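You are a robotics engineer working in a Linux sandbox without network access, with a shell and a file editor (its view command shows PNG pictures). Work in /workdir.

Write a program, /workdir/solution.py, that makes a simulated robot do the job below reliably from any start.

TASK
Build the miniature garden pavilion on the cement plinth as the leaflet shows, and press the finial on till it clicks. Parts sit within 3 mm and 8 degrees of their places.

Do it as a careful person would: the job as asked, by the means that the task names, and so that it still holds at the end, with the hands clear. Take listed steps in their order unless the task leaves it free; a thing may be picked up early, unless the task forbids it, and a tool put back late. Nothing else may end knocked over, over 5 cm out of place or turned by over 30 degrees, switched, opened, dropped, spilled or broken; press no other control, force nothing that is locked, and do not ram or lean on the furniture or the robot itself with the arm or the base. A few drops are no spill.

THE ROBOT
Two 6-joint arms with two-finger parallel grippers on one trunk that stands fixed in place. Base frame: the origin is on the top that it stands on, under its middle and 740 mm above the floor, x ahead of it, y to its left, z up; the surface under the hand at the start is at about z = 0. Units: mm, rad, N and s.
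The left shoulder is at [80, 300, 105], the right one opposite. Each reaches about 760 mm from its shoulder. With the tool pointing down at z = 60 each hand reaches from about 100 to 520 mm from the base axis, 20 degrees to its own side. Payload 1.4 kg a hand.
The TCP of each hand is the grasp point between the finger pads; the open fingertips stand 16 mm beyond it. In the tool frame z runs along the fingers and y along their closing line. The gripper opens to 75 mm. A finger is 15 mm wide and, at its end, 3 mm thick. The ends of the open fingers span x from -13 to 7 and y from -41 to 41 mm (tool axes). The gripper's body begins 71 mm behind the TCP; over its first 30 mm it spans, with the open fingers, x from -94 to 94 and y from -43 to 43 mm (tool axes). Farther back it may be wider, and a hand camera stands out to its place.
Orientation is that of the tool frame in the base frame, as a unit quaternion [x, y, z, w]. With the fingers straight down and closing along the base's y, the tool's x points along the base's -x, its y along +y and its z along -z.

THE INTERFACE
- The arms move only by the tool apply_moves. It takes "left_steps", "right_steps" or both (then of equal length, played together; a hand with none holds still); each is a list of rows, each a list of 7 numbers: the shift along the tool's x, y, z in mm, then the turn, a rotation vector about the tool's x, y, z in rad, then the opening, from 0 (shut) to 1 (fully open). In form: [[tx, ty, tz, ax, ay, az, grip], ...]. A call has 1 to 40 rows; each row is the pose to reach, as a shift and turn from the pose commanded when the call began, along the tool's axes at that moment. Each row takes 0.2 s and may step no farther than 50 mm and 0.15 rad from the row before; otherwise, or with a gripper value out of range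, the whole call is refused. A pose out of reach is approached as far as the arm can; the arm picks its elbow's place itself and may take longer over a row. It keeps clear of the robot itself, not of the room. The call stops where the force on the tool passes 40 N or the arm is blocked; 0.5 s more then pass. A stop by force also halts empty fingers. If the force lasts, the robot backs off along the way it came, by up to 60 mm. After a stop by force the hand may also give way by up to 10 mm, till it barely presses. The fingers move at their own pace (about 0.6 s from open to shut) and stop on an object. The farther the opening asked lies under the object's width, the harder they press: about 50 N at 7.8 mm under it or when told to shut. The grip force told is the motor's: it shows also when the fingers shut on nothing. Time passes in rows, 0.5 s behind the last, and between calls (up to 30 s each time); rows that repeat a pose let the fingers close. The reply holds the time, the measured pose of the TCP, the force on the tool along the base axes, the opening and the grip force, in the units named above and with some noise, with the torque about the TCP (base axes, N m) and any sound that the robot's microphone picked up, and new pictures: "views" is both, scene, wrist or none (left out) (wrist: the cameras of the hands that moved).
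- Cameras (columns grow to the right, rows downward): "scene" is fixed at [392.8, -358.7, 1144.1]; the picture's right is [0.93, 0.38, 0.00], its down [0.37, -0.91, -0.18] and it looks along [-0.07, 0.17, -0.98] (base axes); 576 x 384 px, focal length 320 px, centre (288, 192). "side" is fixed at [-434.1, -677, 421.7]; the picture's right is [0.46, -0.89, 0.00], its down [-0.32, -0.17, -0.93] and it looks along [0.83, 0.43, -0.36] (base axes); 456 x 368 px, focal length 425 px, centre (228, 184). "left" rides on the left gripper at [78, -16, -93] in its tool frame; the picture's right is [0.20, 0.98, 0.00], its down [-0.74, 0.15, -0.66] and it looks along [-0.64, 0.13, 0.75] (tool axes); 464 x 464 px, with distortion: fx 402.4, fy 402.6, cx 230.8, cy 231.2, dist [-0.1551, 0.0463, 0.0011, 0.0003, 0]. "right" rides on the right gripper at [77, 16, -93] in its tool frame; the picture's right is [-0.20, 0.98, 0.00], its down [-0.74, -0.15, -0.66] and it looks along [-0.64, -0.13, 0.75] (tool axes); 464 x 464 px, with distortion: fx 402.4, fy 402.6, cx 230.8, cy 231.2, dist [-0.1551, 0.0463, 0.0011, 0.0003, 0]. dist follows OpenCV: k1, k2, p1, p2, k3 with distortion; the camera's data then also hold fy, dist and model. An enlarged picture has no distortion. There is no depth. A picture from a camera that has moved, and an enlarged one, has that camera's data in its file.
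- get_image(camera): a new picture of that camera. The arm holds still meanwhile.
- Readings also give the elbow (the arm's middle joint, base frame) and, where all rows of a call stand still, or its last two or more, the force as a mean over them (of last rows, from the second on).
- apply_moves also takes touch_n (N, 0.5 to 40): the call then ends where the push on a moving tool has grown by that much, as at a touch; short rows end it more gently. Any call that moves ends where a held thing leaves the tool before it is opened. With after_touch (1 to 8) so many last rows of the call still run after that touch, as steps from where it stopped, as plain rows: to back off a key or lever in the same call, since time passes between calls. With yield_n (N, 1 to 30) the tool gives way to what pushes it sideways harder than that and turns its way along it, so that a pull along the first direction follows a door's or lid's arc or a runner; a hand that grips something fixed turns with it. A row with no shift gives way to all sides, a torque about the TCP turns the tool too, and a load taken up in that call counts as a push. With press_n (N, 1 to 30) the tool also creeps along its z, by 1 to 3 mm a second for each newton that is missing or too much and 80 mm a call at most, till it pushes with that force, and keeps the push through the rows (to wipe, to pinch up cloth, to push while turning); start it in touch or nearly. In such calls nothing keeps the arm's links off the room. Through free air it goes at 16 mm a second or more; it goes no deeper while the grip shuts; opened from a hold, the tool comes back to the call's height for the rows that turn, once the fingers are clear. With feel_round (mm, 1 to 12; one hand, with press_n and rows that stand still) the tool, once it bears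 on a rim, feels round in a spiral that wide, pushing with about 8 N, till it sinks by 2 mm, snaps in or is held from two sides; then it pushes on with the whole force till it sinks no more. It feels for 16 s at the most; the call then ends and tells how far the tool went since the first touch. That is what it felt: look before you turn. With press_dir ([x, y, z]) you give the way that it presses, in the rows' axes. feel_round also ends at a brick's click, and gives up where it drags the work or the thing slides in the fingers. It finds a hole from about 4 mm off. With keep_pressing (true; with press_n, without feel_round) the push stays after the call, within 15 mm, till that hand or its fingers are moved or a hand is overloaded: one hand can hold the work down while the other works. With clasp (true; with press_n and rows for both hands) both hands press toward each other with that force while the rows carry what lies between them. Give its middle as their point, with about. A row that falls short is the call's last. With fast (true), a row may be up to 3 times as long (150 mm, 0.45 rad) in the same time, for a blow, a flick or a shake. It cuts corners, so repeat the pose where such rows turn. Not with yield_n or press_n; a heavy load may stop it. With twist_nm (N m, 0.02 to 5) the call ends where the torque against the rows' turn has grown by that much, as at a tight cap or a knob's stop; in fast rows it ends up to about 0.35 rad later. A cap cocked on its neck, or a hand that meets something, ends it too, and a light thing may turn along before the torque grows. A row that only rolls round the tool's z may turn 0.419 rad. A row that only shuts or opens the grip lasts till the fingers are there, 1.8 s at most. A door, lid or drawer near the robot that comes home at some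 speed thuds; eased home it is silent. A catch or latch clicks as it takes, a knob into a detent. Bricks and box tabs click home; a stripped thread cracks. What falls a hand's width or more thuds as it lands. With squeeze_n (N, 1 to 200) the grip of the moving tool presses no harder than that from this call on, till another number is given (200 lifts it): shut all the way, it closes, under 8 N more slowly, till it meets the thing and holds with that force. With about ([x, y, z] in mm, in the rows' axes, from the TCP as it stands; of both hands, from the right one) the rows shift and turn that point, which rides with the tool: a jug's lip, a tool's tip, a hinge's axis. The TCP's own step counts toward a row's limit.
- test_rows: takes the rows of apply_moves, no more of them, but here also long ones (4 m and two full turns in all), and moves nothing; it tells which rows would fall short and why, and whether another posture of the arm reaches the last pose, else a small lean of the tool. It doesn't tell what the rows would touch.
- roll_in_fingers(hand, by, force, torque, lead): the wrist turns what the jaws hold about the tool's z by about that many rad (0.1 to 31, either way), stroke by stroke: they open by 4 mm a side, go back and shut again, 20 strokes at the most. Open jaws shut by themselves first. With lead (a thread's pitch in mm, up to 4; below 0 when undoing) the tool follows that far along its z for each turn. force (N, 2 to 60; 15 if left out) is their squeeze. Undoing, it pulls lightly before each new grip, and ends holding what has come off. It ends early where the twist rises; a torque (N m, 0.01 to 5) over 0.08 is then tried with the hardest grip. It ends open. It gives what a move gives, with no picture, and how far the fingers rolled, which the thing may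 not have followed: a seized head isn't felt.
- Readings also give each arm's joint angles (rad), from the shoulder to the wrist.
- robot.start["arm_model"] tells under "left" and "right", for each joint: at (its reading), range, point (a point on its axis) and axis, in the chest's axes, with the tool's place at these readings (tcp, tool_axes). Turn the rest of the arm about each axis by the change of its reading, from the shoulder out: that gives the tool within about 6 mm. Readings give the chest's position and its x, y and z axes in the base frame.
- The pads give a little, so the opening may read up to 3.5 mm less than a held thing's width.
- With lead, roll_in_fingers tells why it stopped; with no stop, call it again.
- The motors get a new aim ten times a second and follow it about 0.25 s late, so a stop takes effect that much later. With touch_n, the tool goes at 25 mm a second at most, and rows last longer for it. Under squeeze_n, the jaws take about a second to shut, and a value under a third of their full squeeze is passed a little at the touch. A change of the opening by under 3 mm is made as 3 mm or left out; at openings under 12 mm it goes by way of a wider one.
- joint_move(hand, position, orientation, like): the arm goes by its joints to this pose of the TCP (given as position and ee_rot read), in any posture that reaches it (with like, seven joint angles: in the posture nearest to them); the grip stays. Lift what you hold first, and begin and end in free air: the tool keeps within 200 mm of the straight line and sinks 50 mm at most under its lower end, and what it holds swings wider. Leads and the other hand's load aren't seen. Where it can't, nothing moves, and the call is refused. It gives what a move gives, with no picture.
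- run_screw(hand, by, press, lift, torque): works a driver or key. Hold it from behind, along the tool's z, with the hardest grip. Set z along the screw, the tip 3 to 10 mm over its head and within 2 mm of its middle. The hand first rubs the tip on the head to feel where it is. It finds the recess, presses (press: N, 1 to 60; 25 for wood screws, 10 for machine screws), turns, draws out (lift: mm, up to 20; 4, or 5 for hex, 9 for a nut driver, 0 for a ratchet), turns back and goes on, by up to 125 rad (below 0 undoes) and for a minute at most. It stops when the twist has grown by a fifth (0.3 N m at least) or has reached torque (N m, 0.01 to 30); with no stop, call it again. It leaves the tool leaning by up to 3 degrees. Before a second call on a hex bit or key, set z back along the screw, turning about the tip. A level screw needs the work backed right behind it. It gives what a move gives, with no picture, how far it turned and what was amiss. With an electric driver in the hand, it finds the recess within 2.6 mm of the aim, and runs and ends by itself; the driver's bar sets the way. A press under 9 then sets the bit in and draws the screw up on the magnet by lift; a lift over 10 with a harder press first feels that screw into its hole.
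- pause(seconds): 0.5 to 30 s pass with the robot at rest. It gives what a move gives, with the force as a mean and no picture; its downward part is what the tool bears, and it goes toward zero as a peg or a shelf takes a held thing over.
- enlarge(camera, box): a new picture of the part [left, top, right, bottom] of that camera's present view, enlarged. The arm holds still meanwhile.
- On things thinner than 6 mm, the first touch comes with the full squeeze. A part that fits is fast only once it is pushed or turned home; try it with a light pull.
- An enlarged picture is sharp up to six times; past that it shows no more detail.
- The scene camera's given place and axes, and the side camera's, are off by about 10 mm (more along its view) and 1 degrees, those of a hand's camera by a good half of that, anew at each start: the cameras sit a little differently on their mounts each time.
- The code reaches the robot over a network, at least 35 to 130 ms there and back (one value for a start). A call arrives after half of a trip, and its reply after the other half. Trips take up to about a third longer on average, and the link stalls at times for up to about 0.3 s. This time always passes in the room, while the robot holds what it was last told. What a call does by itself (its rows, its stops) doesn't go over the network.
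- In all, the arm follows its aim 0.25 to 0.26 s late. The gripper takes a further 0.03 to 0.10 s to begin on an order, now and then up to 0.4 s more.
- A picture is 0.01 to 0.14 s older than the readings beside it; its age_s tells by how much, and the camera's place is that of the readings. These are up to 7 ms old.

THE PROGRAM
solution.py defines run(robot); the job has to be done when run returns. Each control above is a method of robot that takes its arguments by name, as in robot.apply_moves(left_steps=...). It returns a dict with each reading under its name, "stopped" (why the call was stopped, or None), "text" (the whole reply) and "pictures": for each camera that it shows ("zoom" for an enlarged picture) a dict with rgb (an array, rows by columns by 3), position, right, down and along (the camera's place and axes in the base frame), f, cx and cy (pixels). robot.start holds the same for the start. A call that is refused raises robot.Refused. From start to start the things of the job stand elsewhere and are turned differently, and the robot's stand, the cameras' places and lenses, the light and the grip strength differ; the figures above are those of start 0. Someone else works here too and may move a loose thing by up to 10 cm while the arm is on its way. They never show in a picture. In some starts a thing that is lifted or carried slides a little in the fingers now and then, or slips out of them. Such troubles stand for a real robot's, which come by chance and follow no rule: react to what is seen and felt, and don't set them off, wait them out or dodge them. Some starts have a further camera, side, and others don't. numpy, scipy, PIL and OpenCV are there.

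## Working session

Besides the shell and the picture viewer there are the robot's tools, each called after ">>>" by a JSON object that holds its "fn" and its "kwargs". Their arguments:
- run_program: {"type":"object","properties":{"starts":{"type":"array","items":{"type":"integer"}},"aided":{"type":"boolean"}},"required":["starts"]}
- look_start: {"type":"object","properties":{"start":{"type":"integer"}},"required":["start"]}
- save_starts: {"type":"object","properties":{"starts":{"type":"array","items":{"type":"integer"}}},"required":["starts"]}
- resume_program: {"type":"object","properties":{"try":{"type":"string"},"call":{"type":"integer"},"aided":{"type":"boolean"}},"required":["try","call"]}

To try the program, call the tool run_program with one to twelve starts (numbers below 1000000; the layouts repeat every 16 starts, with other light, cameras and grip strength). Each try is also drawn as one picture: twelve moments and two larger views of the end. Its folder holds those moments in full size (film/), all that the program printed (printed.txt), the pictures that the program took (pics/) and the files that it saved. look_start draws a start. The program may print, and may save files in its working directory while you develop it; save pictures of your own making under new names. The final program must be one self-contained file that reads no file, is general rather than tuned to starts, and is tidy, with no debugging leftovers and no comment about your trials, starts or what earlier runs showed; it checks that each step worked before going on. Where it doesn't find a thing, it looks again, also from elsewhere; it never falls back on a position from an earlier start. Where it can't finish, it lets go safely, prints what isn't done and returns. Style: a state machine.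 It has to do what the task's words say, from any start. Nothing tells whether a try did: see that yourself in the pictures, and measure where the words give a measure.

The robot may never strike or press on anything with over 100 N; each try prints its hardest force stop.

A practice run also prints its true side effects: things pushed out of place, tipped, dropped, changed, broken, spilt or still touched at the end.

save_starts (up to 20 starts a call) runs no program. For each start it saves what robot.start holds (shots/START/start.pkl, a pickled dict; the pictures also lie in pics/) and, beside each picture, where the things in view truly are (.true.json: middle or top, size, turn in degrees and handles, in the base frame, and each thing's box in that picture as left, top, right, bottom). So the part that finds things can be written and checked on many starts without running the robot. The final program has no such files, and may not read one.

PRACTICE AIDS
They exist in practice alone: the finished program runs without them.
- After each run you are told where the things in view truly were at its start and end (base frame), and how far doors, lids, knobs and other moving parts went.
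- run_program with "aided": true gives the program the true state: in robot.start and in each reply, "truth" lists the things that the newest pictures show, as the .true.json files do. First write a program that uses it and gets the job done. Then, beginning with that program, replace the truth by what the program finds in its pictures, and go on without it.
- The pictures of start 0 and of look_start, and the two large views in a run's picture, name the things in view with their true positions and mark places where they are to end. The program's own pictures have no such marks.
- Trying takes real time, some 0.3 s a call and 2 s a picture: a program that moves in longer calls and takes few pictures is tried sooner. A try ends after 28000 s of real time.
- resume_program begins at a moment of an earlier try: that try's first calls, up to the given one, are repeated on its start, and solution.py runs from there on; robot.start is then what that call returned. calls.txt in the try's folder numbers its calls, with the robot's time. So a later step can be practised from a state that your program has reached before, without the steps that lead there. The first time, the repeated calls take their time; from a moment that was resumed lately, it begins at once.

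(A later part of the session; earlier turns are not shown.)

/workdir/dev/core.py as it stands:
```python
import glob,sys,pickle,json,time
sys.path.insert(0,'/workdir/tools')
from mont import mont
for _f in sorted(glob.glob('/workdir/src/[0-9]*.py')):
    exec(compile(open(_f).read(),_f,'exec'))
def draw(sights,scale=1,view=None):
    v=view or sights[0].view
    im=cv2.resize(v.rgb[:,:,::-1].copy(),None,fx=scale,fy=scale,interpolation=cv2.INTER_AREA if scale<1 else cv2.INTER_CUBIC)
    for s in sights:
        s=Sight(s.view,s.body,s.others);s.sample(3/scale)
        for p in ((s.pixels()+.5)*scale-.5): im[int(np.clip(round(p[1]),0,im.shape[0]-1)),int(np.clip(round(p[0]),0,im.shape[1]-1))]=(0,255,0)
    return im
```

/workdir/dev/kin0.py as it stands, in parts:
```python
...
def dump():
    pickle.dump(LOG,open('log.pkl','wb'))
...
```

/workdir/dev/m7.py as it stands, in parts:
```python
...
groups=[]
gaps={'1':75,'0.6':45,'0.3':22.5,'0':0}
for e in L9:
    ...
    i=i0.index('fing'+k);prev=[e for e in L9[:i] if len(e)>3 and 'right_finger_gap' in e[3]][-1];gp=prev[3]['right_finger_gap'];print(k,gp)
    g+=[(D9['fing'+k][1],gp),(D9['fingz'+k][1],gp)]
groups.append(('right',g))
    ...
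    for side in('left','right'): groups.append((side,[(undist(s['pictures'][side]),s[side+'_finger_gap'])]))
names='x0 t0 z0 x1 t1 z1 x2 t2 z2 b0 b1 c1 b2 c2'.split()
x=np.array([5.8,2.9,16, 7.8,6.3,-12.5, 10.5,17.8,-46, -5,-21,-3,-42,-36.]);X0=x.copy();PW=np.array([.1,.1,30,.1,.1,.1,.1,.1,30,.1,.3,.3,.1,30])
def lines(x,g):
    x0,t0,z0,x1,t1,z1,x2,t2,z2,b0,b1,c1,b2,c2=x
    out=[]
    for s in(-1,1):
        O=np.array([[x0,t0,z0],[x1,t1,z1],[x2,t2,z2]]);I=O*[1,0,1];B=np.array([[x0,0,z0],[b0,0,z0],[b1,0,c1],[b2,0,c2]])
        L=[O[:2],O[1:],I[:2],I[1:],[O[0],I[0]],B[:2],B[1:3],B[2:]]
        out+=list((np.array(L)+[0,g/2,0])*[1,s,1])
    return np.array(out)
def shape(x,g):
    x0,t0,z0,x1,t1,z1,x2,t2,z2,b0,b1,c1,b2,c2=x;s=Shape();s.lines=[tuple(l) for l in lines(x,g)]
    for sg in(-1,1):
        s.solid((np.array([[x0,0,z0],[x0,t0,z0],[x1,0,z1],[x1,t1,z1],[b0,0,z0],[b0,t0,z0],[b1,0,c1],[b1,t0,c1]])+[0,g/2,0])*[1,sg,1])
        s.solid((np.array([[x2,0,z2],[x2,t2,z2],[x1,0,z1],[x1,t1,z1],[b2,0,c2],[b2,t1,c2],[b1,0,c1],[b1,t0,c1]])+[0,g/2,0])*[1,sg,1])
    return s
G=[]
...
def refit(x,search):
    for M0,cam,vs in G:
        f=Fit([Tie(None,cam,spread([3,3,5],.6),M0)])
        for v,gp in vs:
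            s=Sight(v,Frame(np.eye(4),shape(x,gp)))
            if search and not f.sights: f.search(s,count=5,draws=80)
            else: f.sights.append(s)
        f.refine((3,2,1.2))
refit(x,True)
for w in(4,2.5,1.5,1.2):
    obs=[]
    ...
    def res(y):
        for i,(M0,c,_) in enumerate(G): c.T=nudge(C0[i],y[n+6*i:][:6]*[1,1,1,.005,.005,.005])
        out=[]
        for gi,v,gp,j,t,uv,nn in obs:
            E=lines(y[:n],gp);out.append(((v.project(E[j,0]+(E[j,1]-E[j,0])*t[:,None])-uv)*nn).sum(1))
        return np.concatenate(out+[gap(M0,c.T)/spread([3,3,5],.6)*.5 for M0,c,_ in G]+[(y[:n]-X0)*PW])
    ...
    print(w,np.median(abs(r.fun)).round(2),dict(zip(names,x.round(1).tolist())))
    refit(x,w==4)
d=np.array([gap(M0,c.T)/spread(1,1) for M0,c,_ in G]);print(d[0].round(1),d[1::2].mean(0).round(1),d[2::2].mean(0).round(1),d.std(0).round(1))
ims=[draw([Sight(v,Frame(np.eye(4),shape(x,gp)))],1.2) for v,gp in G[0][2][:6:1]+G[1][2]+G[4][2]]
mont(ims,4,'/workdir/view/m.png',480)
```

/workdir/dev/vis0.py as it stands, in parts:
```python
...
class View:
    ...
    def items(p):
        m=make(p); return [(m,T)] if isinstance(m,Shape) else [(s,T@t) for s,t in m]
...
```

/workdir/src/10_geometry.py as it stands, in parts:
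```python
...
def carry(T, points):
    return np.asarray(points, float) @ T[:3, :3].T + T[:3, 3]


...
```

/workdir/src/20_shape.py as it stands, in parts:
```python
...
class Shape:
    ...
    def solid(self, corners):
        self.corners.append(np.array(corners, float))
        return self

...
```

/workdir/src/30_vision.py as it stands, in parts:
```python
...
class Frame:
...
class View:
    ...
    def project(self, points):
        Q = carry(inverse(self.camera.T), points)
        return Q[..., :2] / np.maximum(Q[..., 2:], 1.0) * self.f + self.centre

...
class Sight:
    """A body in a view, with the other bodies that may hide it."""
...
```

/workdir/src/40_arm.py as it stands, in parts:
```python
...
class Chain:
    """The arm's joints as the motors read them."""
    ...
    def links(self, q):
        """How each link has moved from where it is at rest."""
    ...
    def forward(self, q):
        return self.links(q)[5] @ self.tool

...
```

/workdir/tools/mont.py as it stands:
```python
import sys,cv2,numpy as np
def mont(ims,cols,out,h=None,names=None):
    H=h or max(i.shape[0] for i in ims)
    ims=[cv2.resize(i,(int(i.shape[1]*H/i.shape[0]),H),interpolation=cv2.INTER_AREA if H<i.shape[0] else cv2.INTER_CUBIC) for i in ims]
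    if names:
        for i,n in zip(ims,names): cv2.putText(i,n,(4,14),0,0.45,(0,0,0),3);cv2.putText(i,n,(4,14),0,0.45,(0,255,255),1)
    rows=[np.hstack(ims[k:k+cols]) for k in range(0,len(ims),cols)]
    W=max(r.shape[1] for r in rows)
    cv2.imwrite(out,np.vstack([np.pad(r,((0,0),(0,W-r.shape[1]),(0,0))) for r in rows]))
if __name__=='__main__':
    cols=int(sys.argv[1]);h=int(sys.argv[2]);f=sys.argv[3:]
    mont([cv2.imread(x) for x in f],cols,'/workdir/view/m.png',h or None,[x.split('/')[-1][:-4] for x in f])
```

View /workdir/view/m.png

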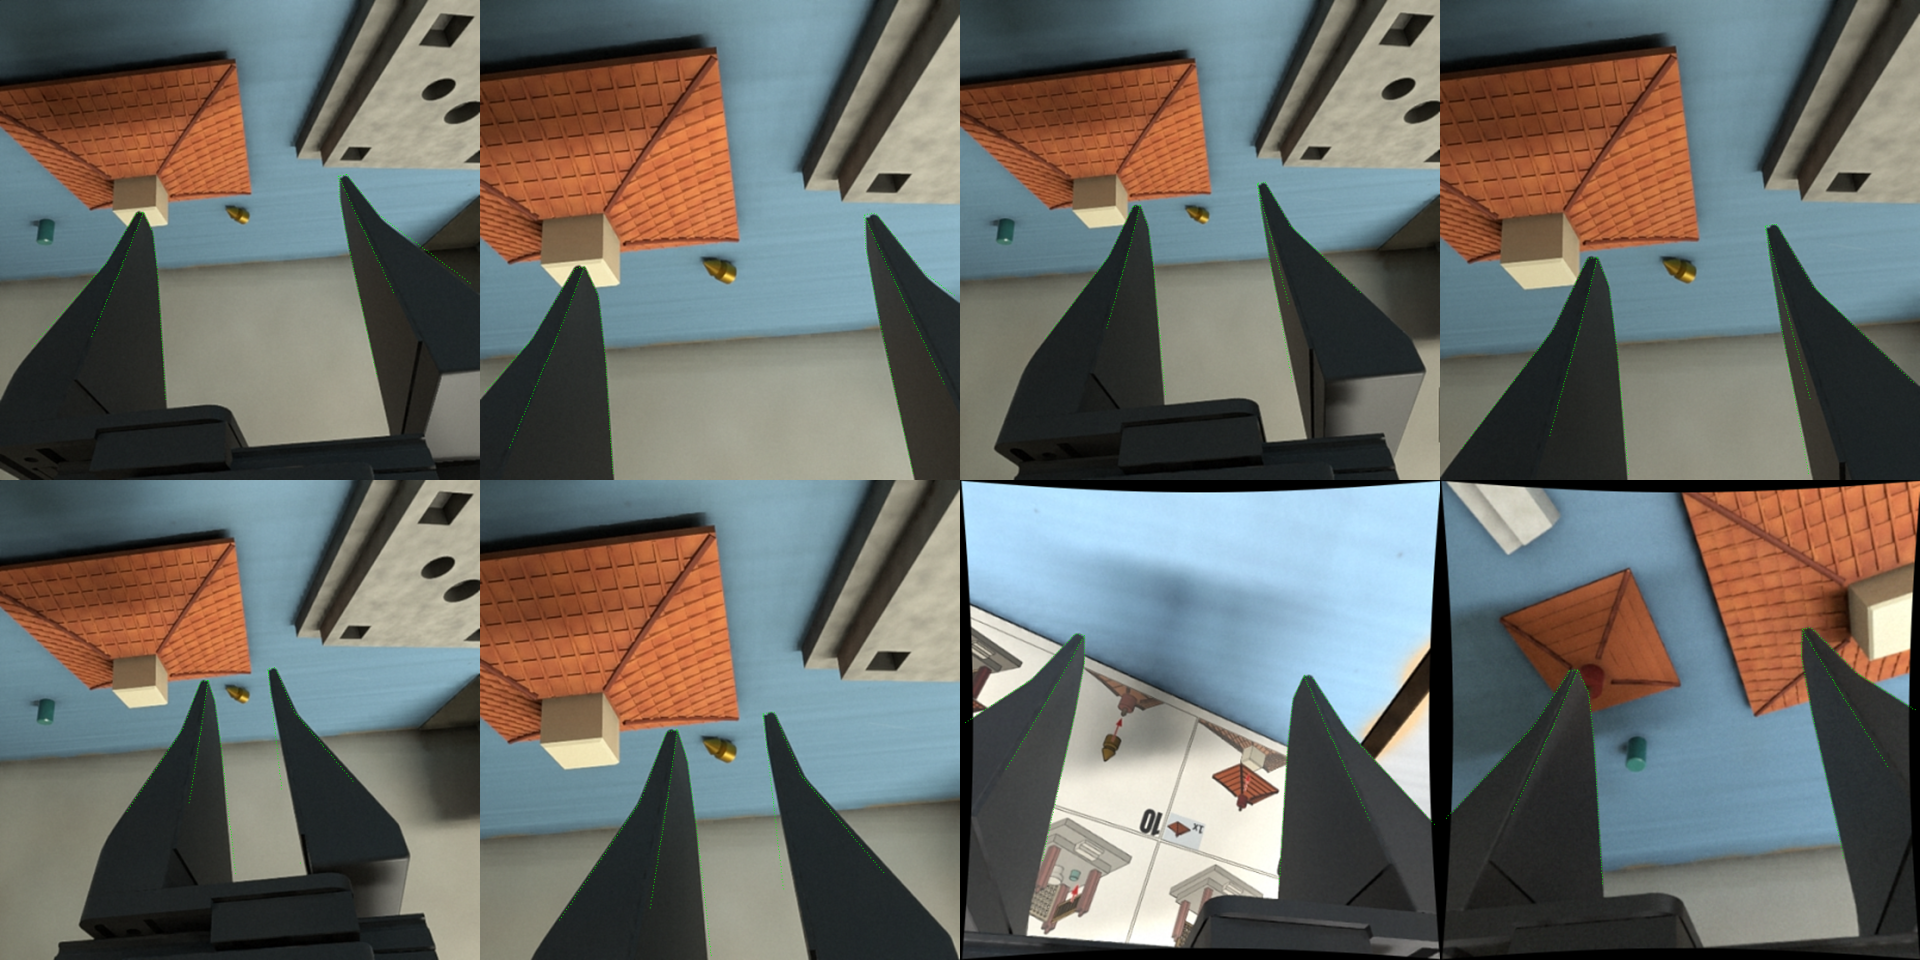

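```bash
cd /workdir/dev; python3 - <<'E'
s=open('m7.py').read()
s=s.replace(";X0=x.copy();PW=np.array([.1,.1,30,.1,.1,.1,.1,.1,30,.1,.3,.3,.1,30])",";x=np.array([5.7,2.9,16,7.6,6.4,-13.3,10.7,16.6,-46,-4.9,-16.8,2.6,-42.8,-36]*2);X0=x.copy();PW=np.array([.1,.1,30,.1,.1,.1,.1,.1,30,.1,.3,.3,.1,30]*2);names=names+[n+'+' for n in names]")
s=s.replace("""    x0,t0,z0,x1,t1,z1,x2,t2,z2,b0,b1,c1,b2,c2=x
    out=[]
    for s in(-1,1):
""","""    out=[]
    for s in(-1,1):
        x0,t0,z0,x1,t1,z1,x2,t2,z2,b0,b1,c1,b2,c2=x[:14] if s<0 else x[14:]
""")
s=s.replace("    x0,t0,z0,x1,t1,z1,x2,t2,z2,b0,b1,c1,b2,c2=x;s=Shape()","    s=Shape()").replace("    for sg in(-1,1):\n","    for sg in(-1,1):\n        x0,t0,z0,x1,t1,z1,x2,t2,z2,b0,b1,c1,b2,c2=x[:14] if sg<0 else x[14:]\n")
s=s.replace("for w in(4,2.5,1.5,1.2):","for w in(5,4,2.5,1.5,1.2):").replace("ims=[draw","print(d.round(1));ims=[draw")
open('m7.py','w').write(s)
E
time python3 m7.py | tail -37; python3 a_arm2.py | tail -12
```

```text
2.5 0.31 {'x0': 6.3, 't0': 2.8, 'z0': 16.0, 'x1': 8.6, 't1': 6.4, 'z1': -13.7, 'x2': 13.3, 't2': 15.2, 'z2': -46.0, 'b0': -4.6, 'b1': -16.0, 'c1': 2.3, 'b2': -40.0, 'c2': -36.0, 'x0+': 5.8, 't0+': 2.8, 'z0+': 16.0, 'x1+': 7.3, 't1+': 6.4, 'z1+': -13.2, 'x2+': 9.6, 't2+': 17.4, 'z2+': -46.0, 'b0+': -4.6, 'b1+': -17.3, 'c1+': 2.6, 'b2+': -44.5, 'c2+': -36.0}
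1.5 0.27 {'x0': 6.2, 't0': 2.9, 'z0': 16.0, 'x1': 8.6, 't1': 6.4, 'z1': -13.5, 'x2': 13.3, 't2': 15.1, 'z2': -46.0, 'b0': -4.6, 'b1': -15.9, 'c1': 2.5, 'b2': -40.4, 'c2': -36.0, 'x0+': 5.8, 't0+': 2.8, 'z0+': 16.0, 'x1+': 7.3, 't1+': 6.5, 'z1+': -13.1, 'x2+': 9.7, 't2+': 17.3, 'z2+': -46.0, 'b0+': -4.6, 'b1+': -17.3, 'c1+': 2.6, 'b2+': -44.3, 'c2+': -36.0}
1.2 0.25 {'x0': 6.2, 't0': 2.9, 'z0': 16.0, 'x1': 8.5, 't1': 6.4, 'z1': -13.4, 'x2': 13.2, 't2': 15.0, 'z2': -46.0, 'b0': -4.6, 'b1': -15.8, 'c1': 2.7, 'b2': -40.6, 'c2': -36.0, 'x0+': 5.8, 't0+': 2.9, 'z0+': 16.0, 'x1+': 7.3, 't1+': 6.5, 'z1+': -13.0, 'x2+': 9.7, 't2+': 17.3, 'z2+': -46.0, 'b0+': -4.5, 'b1+': -17.2, 'c1+': 2.6, 'b2+': -44.2, 'c2+': -36.0}
[ -2.8   2.7 -10.4   1.    0.5   0.8] [-0.3  0.9  2.6  0.2 -0.2 -0.1] [-3.5 -0.  -1.  -0.   0.7  0.7] [2.7 3.2 6.9 0.4 0.6 0.5]
[[ -2.8   2.7 -10.4   1.    0.5   0.8]
 [  1.3   4.2   5.1  -0.2   0.1   0.1]
 [ -5.9   1.5   5.4   0.1   1.3   0.7]
 [  0.3   5.8   1.6  -0.6   0.1  -0.1]
 [ -5.6   5.2   7.5  -0.5   0.9   0.6]
 [ -1.9  -4.3   6.1   0.6   0.1   0.2]
 [ -4.   -1.6  -4.4   0.4   0.7   0.8]
 [ -3.8   7.2  -1.   -0.6  -0.1  -0.7]
 [ -2.5   0.3  -7.1   0.1   0.3   0.7]
 [ -2.4   0.4   6.4   0.2  -0.5   0.3]
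 [ -7.4  -1.7  11.4  -0.1   0.3   0.1]
 [ -2.1   0.8   5.2  -0.1  -0.6   0.1]
 [  0.6  -2.3  -4.3  -0.1   0.8   0.5]
 [  3.1  -1.5   8.    0.8  -0.4  -0.5]
 [ -2.1  -5.6   3.5   0.1   0.3   0.2]
 [ -1.2  -3.9   7.    1.1  -0.5  -0.2]
 [ -4.3  -3.5  -0.1  -0.    0.6   0.9]
 [  0.7   0.1 -12.7   0.7  -0.2  -0.5]
 [ -6.7   0.3  -3.5   0.8   0.4   0.9]
 [ -3.7   0.8  -9.4   0.5  -0.4  -0.3]
 [ -3.1   5.6  -4.6  -0.    1.5   0.9]
 [  0.9  -2.6   8.6   0.4  -0.4   0.2]
 [  0.2  -2.2  -9.9   0.2   0.9   0.8]
 [  0.3   1.9   3.8  -0.2  -0.6   0.1]
 [ -2.2   0.5  -6.7  -0.    0.9   0.9]
 [  0.9  -0.4   7.1   0.3   0.4   0.2]
 [  0.1   1.7   1.6  -0.7   1.1   1.5]
 [ -1.   -3.4   4.9   0.6   0.1  -0.2]
 [ -3.1   0.3 -10.2   0.    0.6   0.6]
 [  4.3   5.1  -7.1   0.    0.5   0.1]
 [ -4.2   0.6  -4.1  -0.3   0.9  -0. ]
 [ -0.9   5.    7.8  -0.3   0.    0.2]
 [ -5.1   0.4   9.9   0.1   0.6   0.8]]
9 [ 7.83  0.02 -0.59  0.06 -0.22 -0.11] [ 7.66  0.29 -0.66  0.03 -0.28 -0.19] [ 0.06 -1.83  2.01 -0.46  0.    0.  ]
10 [ 5.24 -0.21 -1.8   0.05 -0.58 -0.11] [ 5.27  0.31 -2.01  0.03 -0.71 -0.21] [ 0.   -1.72  1.55 -0.46  0.   -0.11]
11 [ 4.14 -0.64 -0.92  0.02 -0.47 -0.11] [ 4.23  0.28 -1.3   0.05 -0.57 -0.3 ] [ 0.   -1.43  1.32 -0.46  0.   -0.23]
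12 [ 1.91 -0.08 -1.25 -0.03 -0.72 -0.26] [ 1.82  0.36 -1.69  0.06 -0.75 -0.31] [ 0.06 -1.03  0.8  -0.46  0.   -0.23]
13 [-1.3  -0.04 -1.81  0.04 -0.94 -0.26] [-1.37  0.48 -2.13  0.08 -0.97 -0.3 ] [ 0.   -0.63  0.11 -0.46  0.11 -0.23]
14 [-4.57  0.07 -2.36 -0.07 -0.97 -0.36] [-4.63  0.55 -2.77  0.1  -1.07 -0.35] [ 0.    0.06 -0.8  -0.29  0.11 -0.34]
15 [-6.33  0.05 -1.63  0.04 -0.94 -0.37] [-6.46  0.56 -2.16  0.08 -1.   -0.38] [ 0.    0.46 -1.2  -0.29  0.11 -0.34]
16 [-6.53  0.16 -1.81  0.04 -0.94 -0.37] [-6.64  0.58 -2.3   0.1  -1.   -0.39] [ 0.06  0.46 -1.2  -0.29  0.11 -0.34]
17 [-6.53  0.3  -2.11  0.07 -1.05 -0.26] [-6.64  0.57 -2.27  0.08 -1.01 -0.4 ] [ 0.06  0.46 -1.2  -0.29  0.11 -0.23]
18 [-6.23  0.39 -2.23  0.07 -1.04 -0.37] [-6.44  0.62 -2.13  0.1  -0.97 -0.41] [ 0.06  0.46 -1.2  -0.17  0.11 -0.23]
19 [-3.91  0.38 -0.2   0.15 -0.54 -0.37] [-4.03  0.6  -0.41  0.11 -0.49 -0.46] [ 0.06  0.46 -0.69 -0.17  0.11 -0.23]
20 [-1.88  0.36  0.95  0.13 -0.07 -0.37] [-2.24  0.59  0.85  0.1  -0.15 -0.48] [ 0.17  0.4  -0.4  -0.17  0.11 -0.23]
real	0m47.228s
user	0m52.878s
sys	0m0.631s
```

View /workdir/view/m.png

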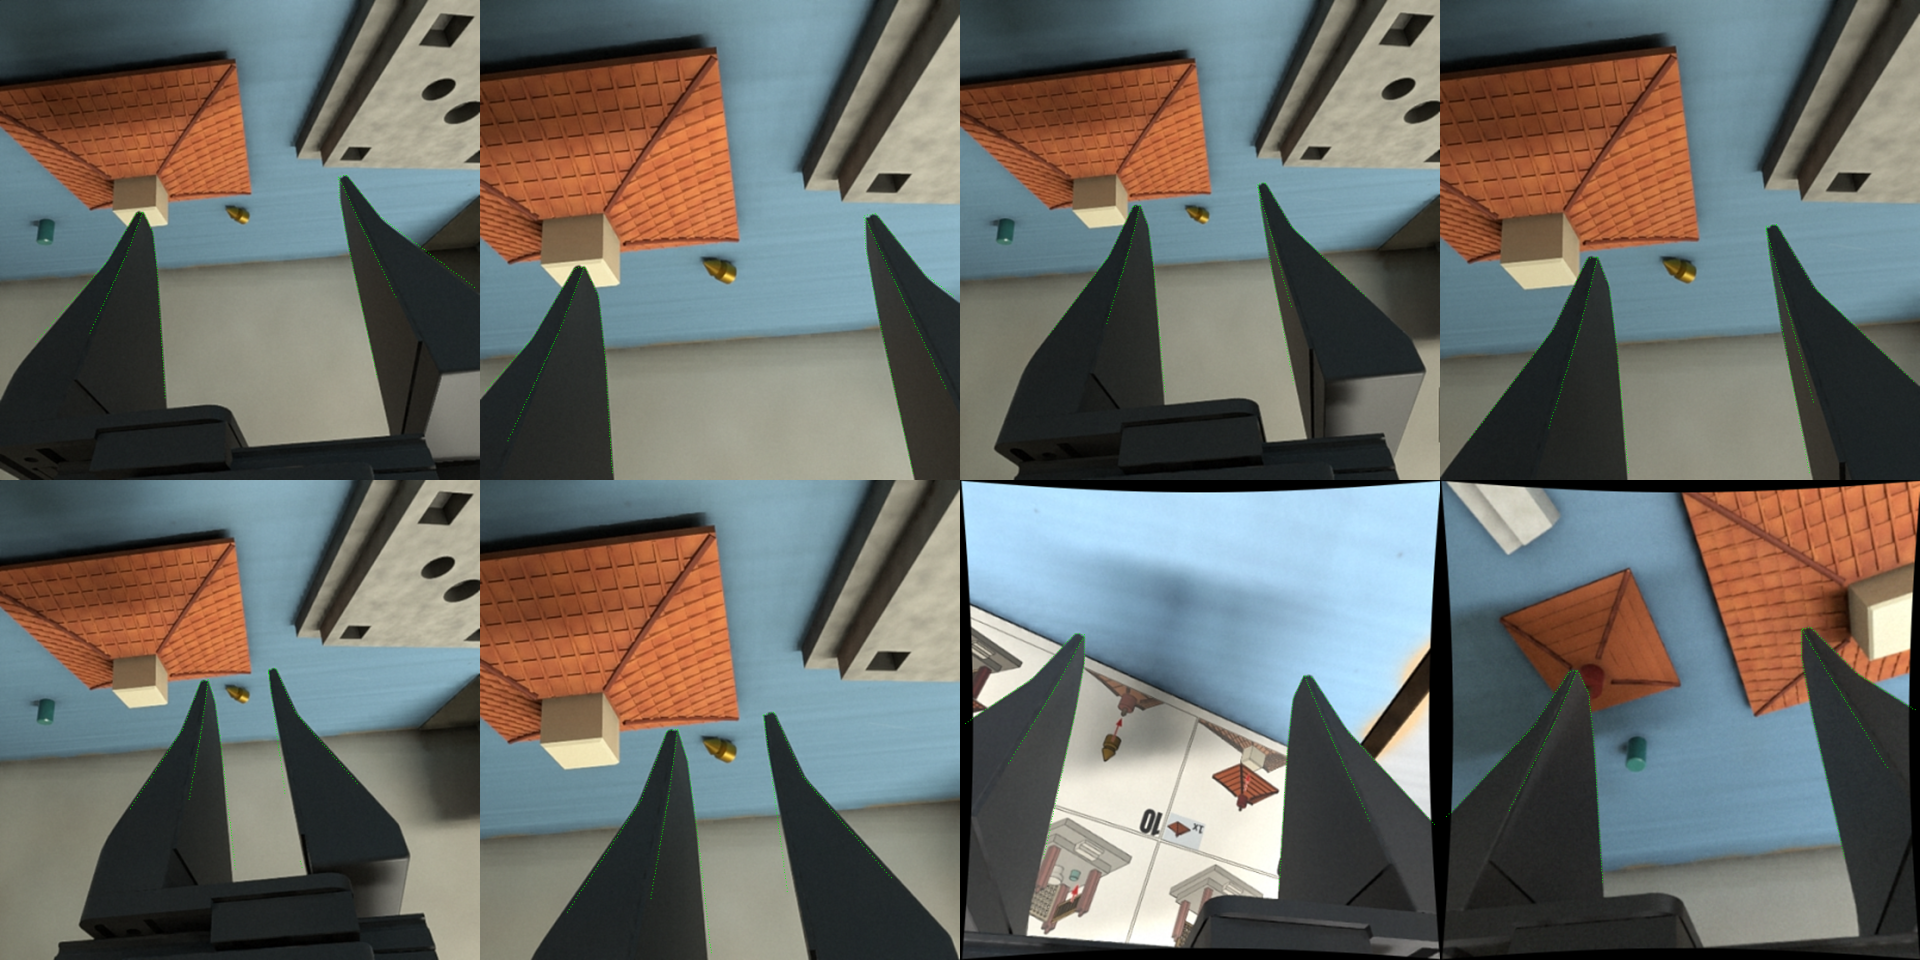

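```bash
cd /workdir/dev; python3 - <<'E'
s=open('m7.py').read()
s=s.replace("print(d.round(1));ims=[draw([Sight(v,Frame(np.eye(4),shape(x,gp)))],1.2) for v,gp in G[0][2][:6:1]+G[1][2]+G[4][2]]","pickle.dump((x,[c.T for _,c,_ in G]),open('fing.pkl','wb'));ims=[cv2.LUT(draw([Sight(v,Frame(np.eye(4),shape(x,gp)))],2),(255*(np.arange(256)/255)**.6).astype(np.uint8))[300:] for v,gp in [G[0][2][0],G[0][2][4],G[0][2][6],G[3][2][0]]]").replace("mont(ims,4,'/workdir/view/m.png',480)","mont(ims,2,'/workdir/view/m.png')")
open('m7.py','w').write(s)
E
time python3 m7.py | tail -2; python3 a_arm2.py | head -20
```

```text
1.2 0.25 {'x0': 6.2, 't0': 2.9, 'z0': 16.0, 'x1': 8.5, 't1': 6.4, 'z1': -13.4, 'x2': 13.2, 't2': 15.0, 'z2': -46.0, 'b0': -4.6, 'b1': -15.8, 'c1': 2.7, 'b2': -40.6, 'c2': -36.0, 'x0+': 5.8, 't0+': 2.9, 'z0+': 16.0, 'x1+': 7.3, 't1+': 6.5, 'z1+': -13.0, 'x2+': 9.7, 't2+': 17.3, 'z2+': -46.0, 'b0+': -4.5, 'b1+': -17.2, 'c1+': 2.6, 'b2+': -44.2, 'c2+': -36.0}
[ -2.8   2.7 -10.4   1.    0.5   0.8] [-0.3  0.9  2.6  0.2 -0.2 -0.1] [-3.5 -0.  -1.  -0.   0.7  0.7] [2.7 3.2 6.9 0.4 0.6 0.5]
right mount [ 77.87  16.9  -94.1 ] [0.66 0.49 0.54 0.06 0.06 0.05]
[[-0.202, -0.7394, -0.6423], [0.9794, -0.1529, -0.1321], [-0.0005, -0.6557, 0.755]]
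fk vs told [0.52 0.54 0.49 0.06 0.08 0.08]
q-aim deg [ 0.07 -0.18  0.18 -0.06  0.11  0.11] [0.28 0.56 0.92 0.5  0.69 0.51] [0.52 1.01 1.4  0.84 1.   0.87]
grav [ 0.    4.37  5.14  0.35 -0.02  0.  ] [0.   1.53 0.17 0.18 0.11 0.02]
['mount'] [4.84 5.9  4.32 1.56 1.28 1.39]
['off', 'mount', 'base'] [1.01 0.77 0.78 0.13 0.17 0.14]
     off [-0.73  0.21  0.06  2.04  0.92 -1.27]
     mount [-0.82 -0.63 -8.34 -0.44 -0.14 -0.14]
     base [ 5.81  3.94 -0.04 -0.51 -0.22  0.5 ]
['off', 'mount', 'base', 'grav'] [0.9  0.74 0.72 0.19 0.17 0.13]
['off', 'mount', 'base', 'grav', 'back'] [0.74 0.68 0.77 0.19 0.15 0.1 ]
     off [-0.77  1.34 -0.92  2.    0.9  -1.45]
     mount [-1.03 -0.69 -7.67 -0.57 -0.12 -0.11]
     base [ 3.47  2.33 -0.01 -0.54 -0.17  0.37]
     grav [-0.   -0.13  0.09  0.05 -0.76  0.52]
     back [-0.16  0.04  0.05 -0.04 -0.1  -0.06]
['off', 'mount', 'base', 'grav', 'back', 'scale'] [0.63 0.55 0.86 0.18 0.16 0.11]
left mount [ 77.77 -15.64 -93.87] [0.36 0.45 0.29 0.08 0.06 0.04]
[[0.2041, -0.7384, -0.6427], [0.9789, 0.1548, 0.1331], [0.0012, -0.6563, 0.7545]]
real	0m49.350s
user	0m54.766s
sys	0m0.768s
```

View /workdir/view/m.png

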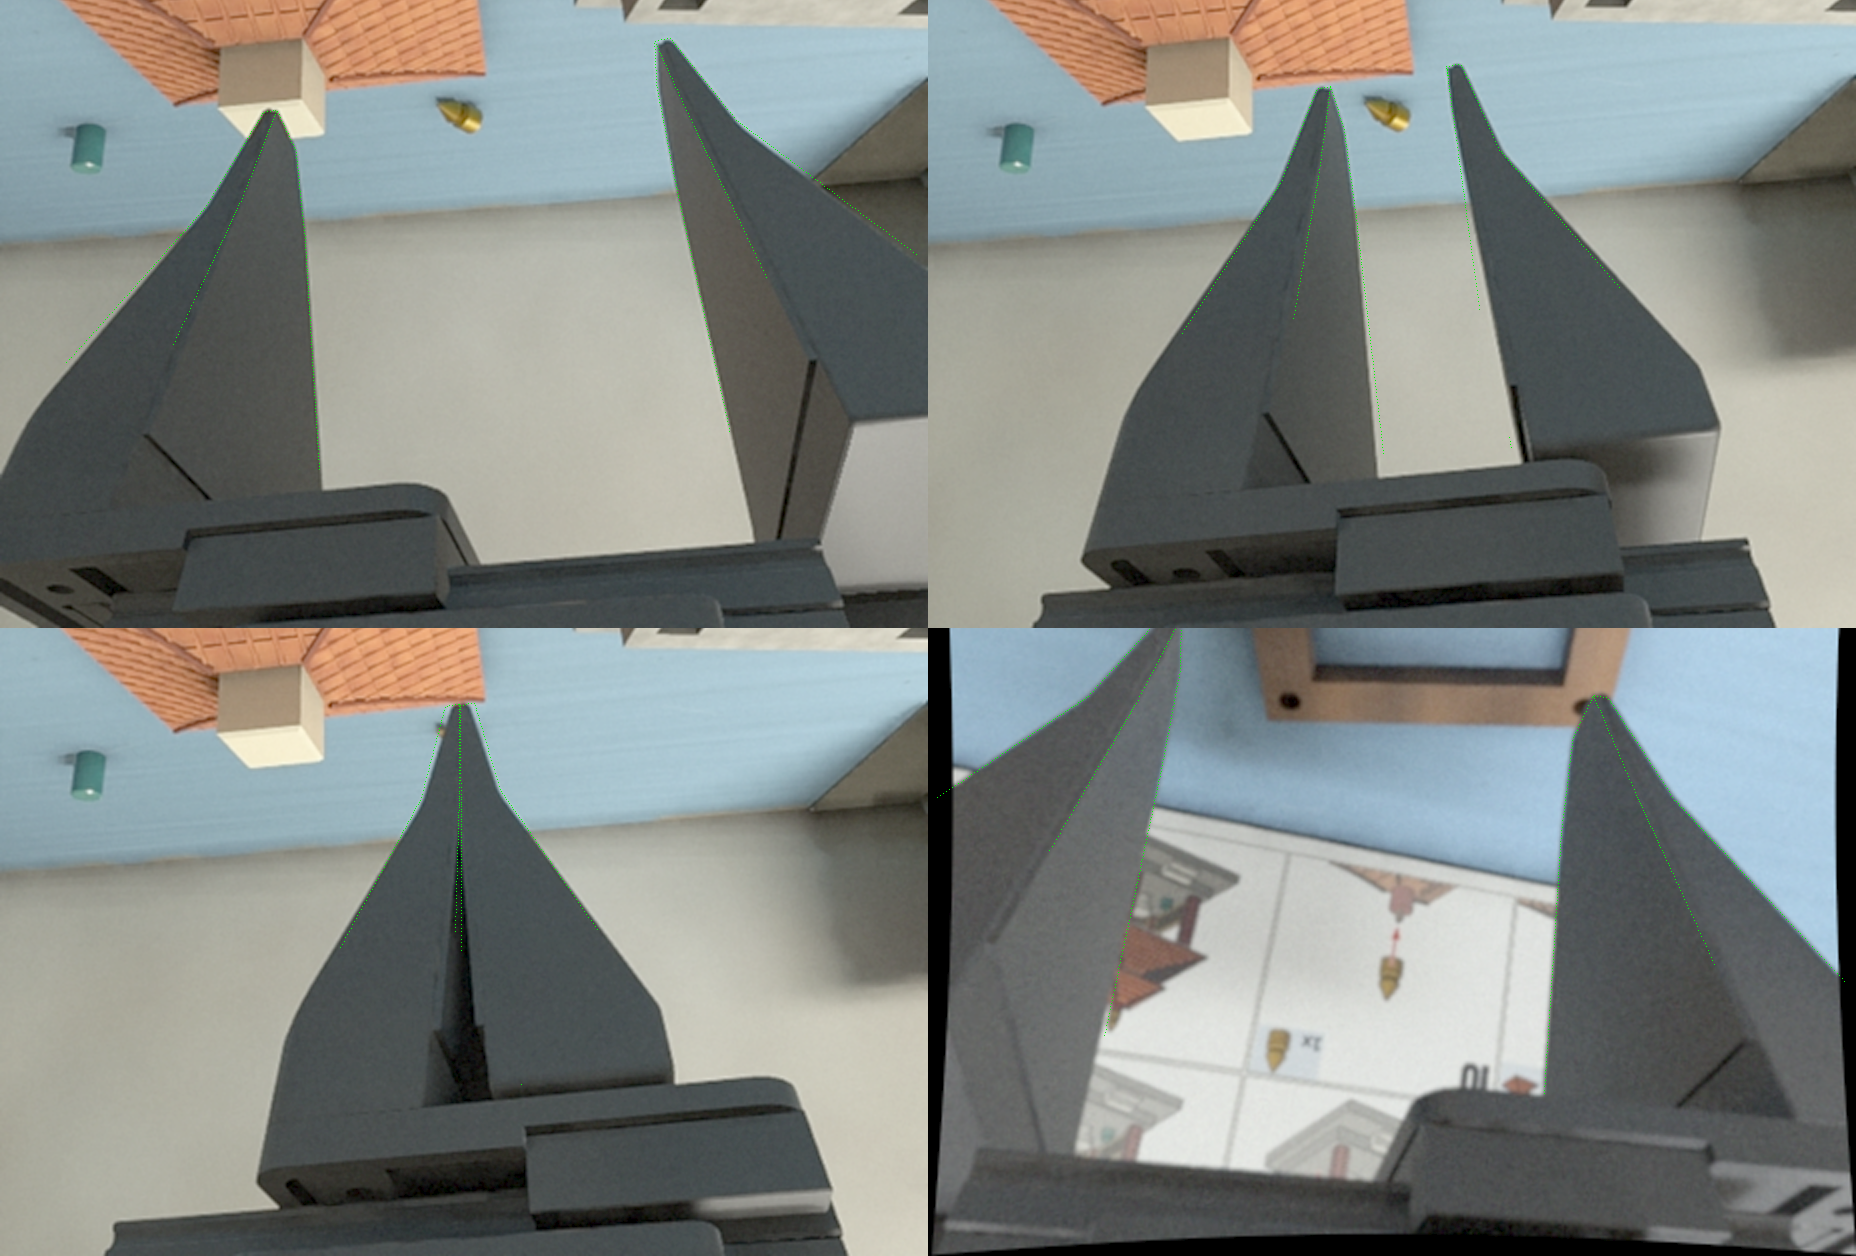

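```bash
cd /workdir/dev; python3 - <<'E'
s=open('m7.py').read()
a=s.index("names='x0");b=s.index("G=[]")
s=s[:a]+'''names='x0 t0 z0 x1 t1 z1 x2 t2 z2 b0 b1 c1 b2 c2 i0 i1 i2 j1 j2'.split()
x=np.array([5.7,2.7,16,7.6,6.4,-13.3,9.5,18.6,-46,-4.9,-16.8,2.6,-42.8,-36,0,.3,1.5,.2,1.2]);X0=x.copy();PW=np.array([.1,.1,30,.1,.1,.1,.1,.1,30,.1,.3,.3,.1,30,.1,.1,.1,.1,.1])
def lines(x,g):
    x0,t0,z0,x1,t1,z1,x2,t2,z2,b0,b1,c1,b2,c2,i0,i1,i2,j1,j2=x
    out=[]
    for s in(-1,1):
        O=np.array([[x0,t0,z0],[x1,t1,z1],[x2,t2,z2]]);I=np.array([[x0,i0,z0],[x1,i1,z1],[x2,i2,z2]]);B=np.array([[x0,i0,z0],[b0,i0,z0],[b1,j1,c1],[b2,j2,c2]])
        L=[O[:2],O[1:],I[:2],I[1:],[O[0],I[0]],B[:2],B[1:3],B[2:]]
        out+=list((np.array(L)+[0,g/2,0])*[1,s,1])
    return np.array(out)
def shape(x,g):
    x0,t0,z0,x1,t1,z1,x2,t2,z2,b0,b1,c1,b2,c2,i0,i1,i2,j1,j2=x;s=Shape();s.lines=[tuple(l) for l in lines(x,g)]
    for sg in(-1,1):
        s.solid((np.array([[x0,i0,z0],[x0,t0,z0],[x1,i1,z1],[x1,t1,z1],[b0,i0,z0],[b0,t0,z0],[b1,j1,c1],[b1,t0,c1]])+[0,g/2,0])*[1,sg,1])
        s.solid((np.array([[x2,i2,z2],[x2,t2,z2],[x1,i1,z1],[x1,t1,z1],[b2,j2,c2],[b2,t1,c2],[b1,j1,c1],[b1,t0,c1]])+[0,g/2,0])*[1,sg,1])
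    return s
'''+s[b:]
s=s.replace("gaps={'1':75,'0.6':45,'0.3':22.5,'0':0}","gaps=['1','0.6','0.3']").replace("G[0][2][6]","G[4][2][0]")
s=s.replace("refit(x,w==4)","refit(x,w>=4)").replace("g+=[(D9['fing'+k][1],gp),(D9['fingz'+k][1],gp)]","g+=[(D9['fing'+k][1],gp),(D9['fingz'+k][1],gp)]")
s=s.replace("out.append(((v.project(E[j,0]+(E[j,1]-E[j,0])*t[:,None])-uv)*nn).sum(1))","out.append(((v.project(E[j,0]+(E[j,1]-E[j,0])*t[:,None])-uv)*nn).sum(1)*(2 if gi==0 else 1))")
open('m7.py','w').write(s)
E
time python3 m7.py | tail -3
```

```text
1.5 0.1 {'x0': 6.2, 't0': 2.9, 'z0': 16.3, 'x1': 6.5, 't1': 7.5, 'z1': -10.9, 'x2': 6.4, 't2': 22.0, 'z2': -46.0, 'b0': -4.2, 'b1': -17.2, 'c1': 2.7, 'b2': -52.8, 'c2': -36.0, 'i0': 0.0, 'i1': 0.8, 'i2': 2.9, 'j1': 0.1, 'j2': 2.6}
1.2 0.09 {'x0': 6.3, 't0': 2.9, 'z0': 16.0, 'x1': 6.5, 't1': 7.5, 'z1': -11.1, 'x2': 6.4, 't2': 21.9, 'z2': -46.0, 'b0': -4.2, 'b1': -17.2, 'c1': 2.5, 'b2': -52.6, 'c2': -36.0, 'i0': -0.0, 'i1': 0.8, 'i2': 2.9, 'j1': 0.1, 'j2': 2.5}
[ -0.9  -0.1 -10.2  -0.   -0.2   0. ] [-0.4  0.7  2.5  0.2 -0.1  0.1] [-1.4 -0.2 -0.8  0.1 -0.  -0.1] [2.5 3.5 7.  0.3 0.3 0.3]
real	0m31.720s
user	0m34.741s
sys	0m0.727s
```

View /workdir/view/m.png

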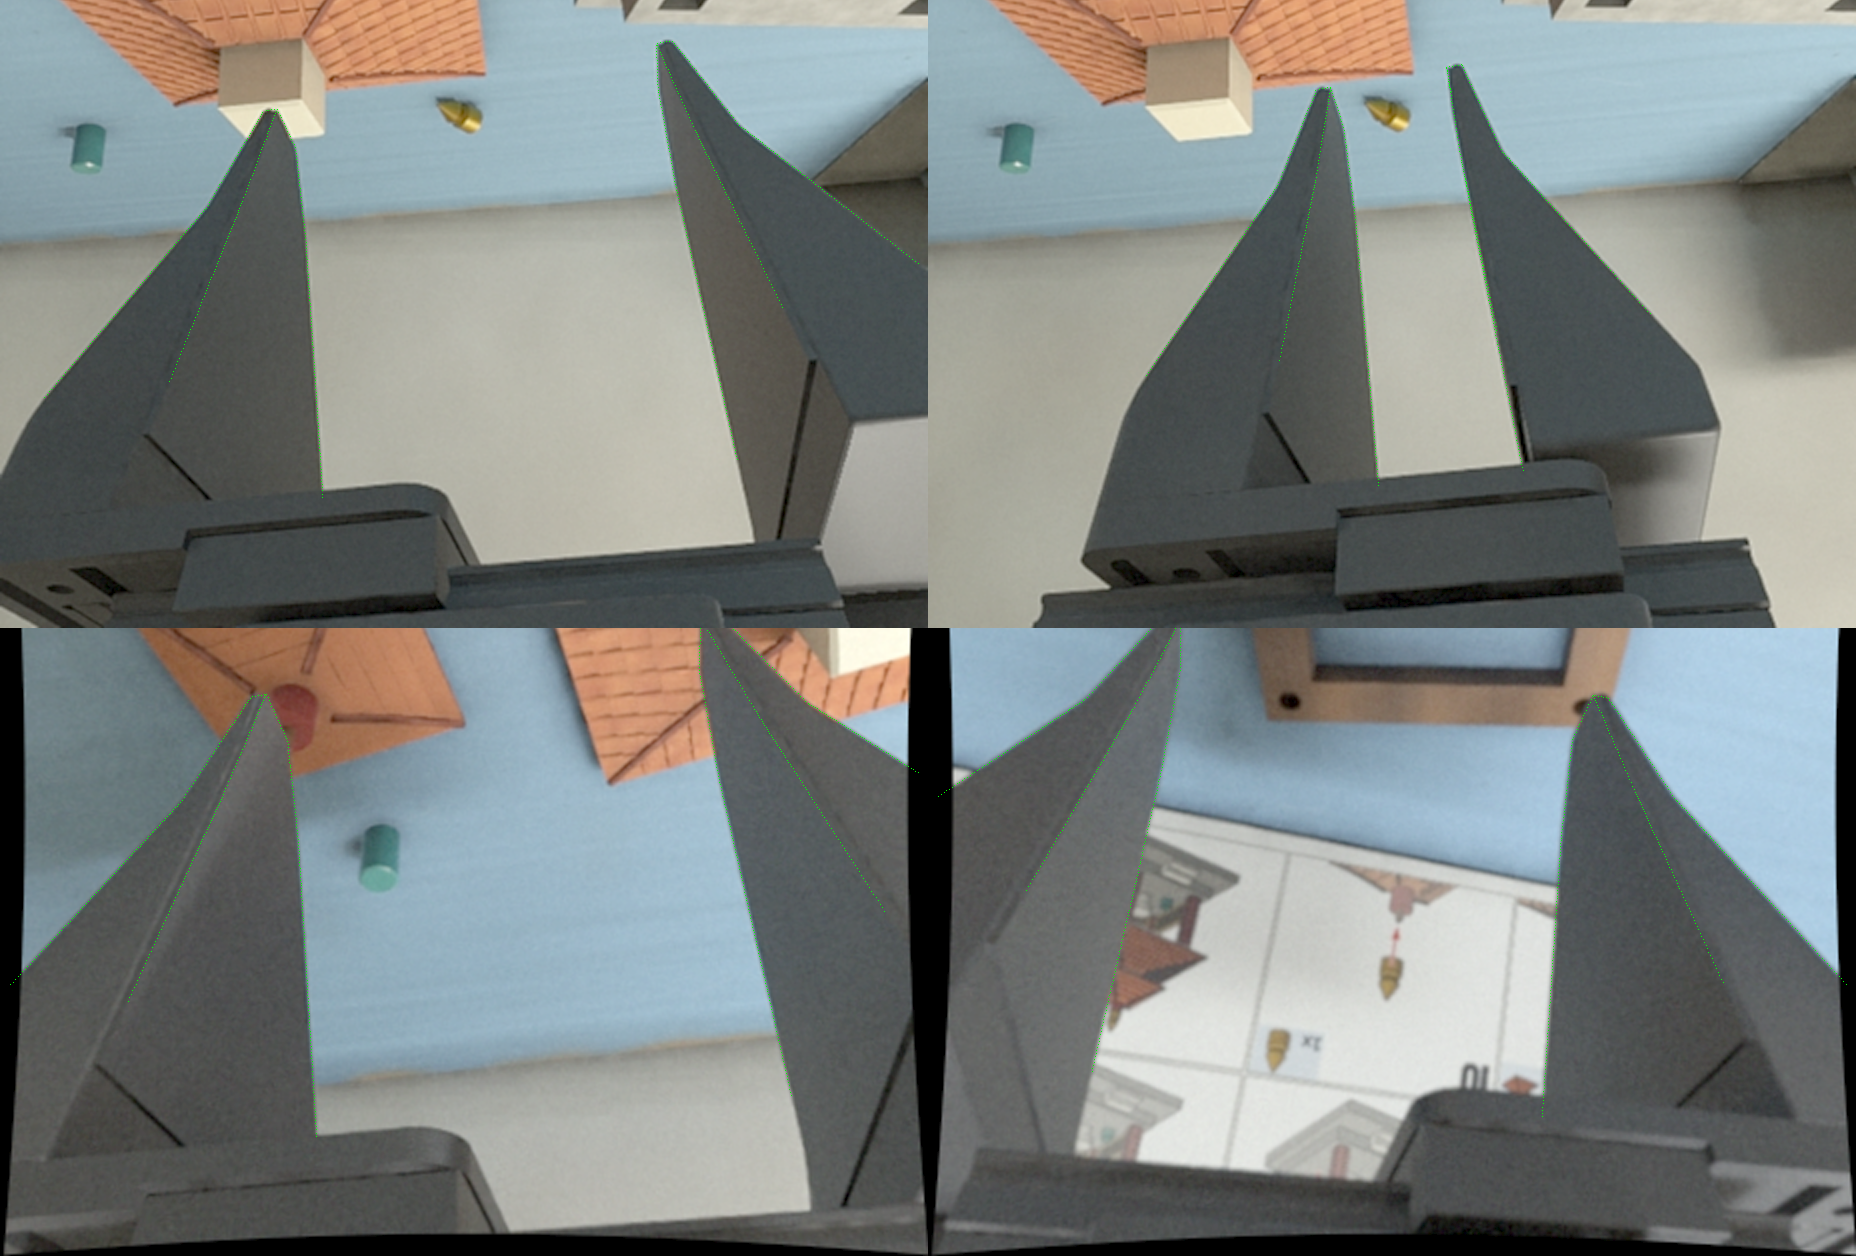

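```bash
cd /workdir
cd dev; python3 - <<'E'
from core import *
np.set_printoptions(suppress=True,precision=3,linewidth=150)
for n in(0,5):
  s=pickle.load(open(f'../shots/{n}/start.pkl','rb'))
  for side in('left','right'):
    c=Chain(s,side);L=c.links(np.zeros(6))
    print(side,s['chest position'],c.rest)
    for k in range(6): print(carry(L[k],c.points[k]),L[k][:3,:3]@c.axes[k],c.limits[k])
    print(c.forward(np.zeros(6)))
for n in range(16):
    t=json.load(open(glob.glob(f'../shots/{n}/pics/*scene.true.json')[0]))['things']
    d={}
    for f in glob.glob(f'../shots/{n}/pics/*.true.json'):
        for x in json.load(open(f))['things']: d[(x['name'],tuple(x['centre']))]=x
    print(n,len(d),[(k[0][:8],int(k[1][0]),int(k[1][1]),int(v['yaw'])) for k,v in d.items() if k[0] in('cement plinth','parts holder','lattice screen') or 'leaf' in k[0] or 'instr' in k[0]])
print({k[0] for k in d})
E
```

```text
left [0.1, -0.1, 105.1] [0.01  0.431 1.328 1.384 1.56  0.011]
[ 60.1 299.9  64.2] [ 0.  0. -1.] [-2.583  3.019]
[ 80.101 299.895 105.1  ] [-0.  1. -0.] [-1.536  2.059]
[ 80.067 299.865 369.144] [-0.  1. -0.] [0.035 3.054]
[ 20.123 299.805 614.171] [-0.  1. -0.] [-1.536  1.536]
[-19.429 299.885 688.144] [-1. -0.  0.] [0.035 3.107]
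[ 20.147 264.558 688.14 ] [-0.  1.  0.] [-2.059  2.059]
[[  1.      0.      0.     64.15 ]
 [  0.     -0.     -1.    133.617]
 [ -0.      1.     -0.    688.142]
 [  0.      0.      0.      1.   ]]
right [0.1, -0.1, 105.1] [0.01  0.442 1.285 1.425 1.558 0.013]
[  60.1 -300.1   64.2] [0. 0. 1.] [-2.583  3.019]
[  80.101 -300.102  105.1  ] [0. 1. 0.] [-1.536  2.059]
[  80.115 -300.044  369.108] [0. 1. 0.] [0.035 3.054]
[  20.02  -300.081  614.058] [ 0.  1. -0.] [-1.536  1.536]
[ -19.473 -300.071  688.141] [ 1. -0.  0.] [0.035 3.107]
[  19.954 -264.849  688.208] [-0.  1.  0.] [-2.059  2.059]
[[   1.      -0.      -0.      64.054]
 [   0.       0.       1.    -133.856]
 [  -0.      -1.       0.     688.143]
 [   0.       0.       0.       1.   ]]
left [-0.0, -0.1, 104.8] [0.011 0.432 1.328 1.386 1.558 0.013]
[ 60.  299.9  63.9] [ 0.  0. -1.] [-2.583  3.019]
[ 80.002 299.823 104.8  ] [0. 1. 0.] [-1.536  2.059]
[ 79.961 299.873 368.879] [0. 1. 0.] [0.035 3.054]
[ 19.939 299.928 613.869] [0. 1. 0.] [-1.536  1.536]
[-19.564 299.975 687.956] [-1.  0. -0.] [0.035 3.107]
[ 19.942 264.757 687.961] [0. 1. 0.] [-2.059  2.059]
[[  1.     -0.     -0.     63.913]
 [ -0.     -0.     -1.    133.698]
 [  0.      1.     -0.    687.898]
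 [  0.      0.      0.      1.   ]]
right [-0.0, -0.1, 104.8] [0.01  0.442 1.286 1.425 1.56  0.013]
[  60.  -300.1   63.9] [0. 0. 1.] [-2.583  3.019]
[  80.001 -300.099  104.8  ] [ 0.  1. -0.] [-1.536  2.059]
[  80.021 -300.117  368.856] [ 0.  1. -0.] [0.035 3.054]
[  20.066 -300.102  613.805] [0. 1. 0.] [-1.536  1.536]
[ -19.492 -300.083  687.854] [ 1. -0. -0.] [0.035 3.107]
[  20.002 -264.822  687.831] [0. 1. 0.] [-2.059  2.059]
[[   1.      -0.       0.      64.078]
 [  -0.       0.       1.    -133.791]
 [  -0.      -1.       0.     687.855]
 [   0.       0.       0.       1.   ]]
0 16 [('cement p', 510, -194, -82), ('lattice ', 295, 57, -117)]
1 16 [('cement p', 190, -91, -91), ('lattice ', 304, 202, -94)]
2 16 [('cement p', 370, -185, -95), ('lattice ', 348, 40, -92)]
3 16 [('cement p', 302, 85, -88), ('lattice ', 282, 355, -92)]
4 16 [('cement p', 283, -140, -10), ('lattice ', 256, 128, -98)]
5 16 [('cement p', 216, -103, 172), ('lattice ', 276, 183, -64)]
6 16 [('cement p', 309, -80, -5), ('lattice ', 319, 166, -87)]
7 16 [('cement p', 411, -75, -96), ('lattice ', 289, 183, -92)]
8 16 [('cement p', 402, -193, -175), ('lattice ', 314, 65, -95)]
9 16 [('cement p', 416, -223, 85), ('lattice ', 234, 49, -58)]
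10 16 [('cement p', 495, 204, 179), ('lattice ', 246, 443, -97)]
11 16 [('cement p', 488, -225, -4), ('lattice ', 291, 91, -57)]
12 16 [('cement p', 406, -209, -4), ('lattice ', 256, 58, -80), ('leaflet', 638, 151, -86), ('parts ho', 210, 50, -80)]
13 16 [('cement p', 353, -99, -101), ('lattice ', 284, 164, -76), ('parts ho', 239, 153, -76)]
14 16 [('cement p', 469, -163, 6), ('lattice ', 244, 159, -83)]
15 16 [('cement p', 340, -181, -97), ('lattice ', 289, 53, -113)]
{'small roof', 'step block', 'miniature table', 'low railing', 'grooved post', 'large roof', 'beam frame', 'drum stool', 'lattice screen', 'cement plinth', 'finial'}
```

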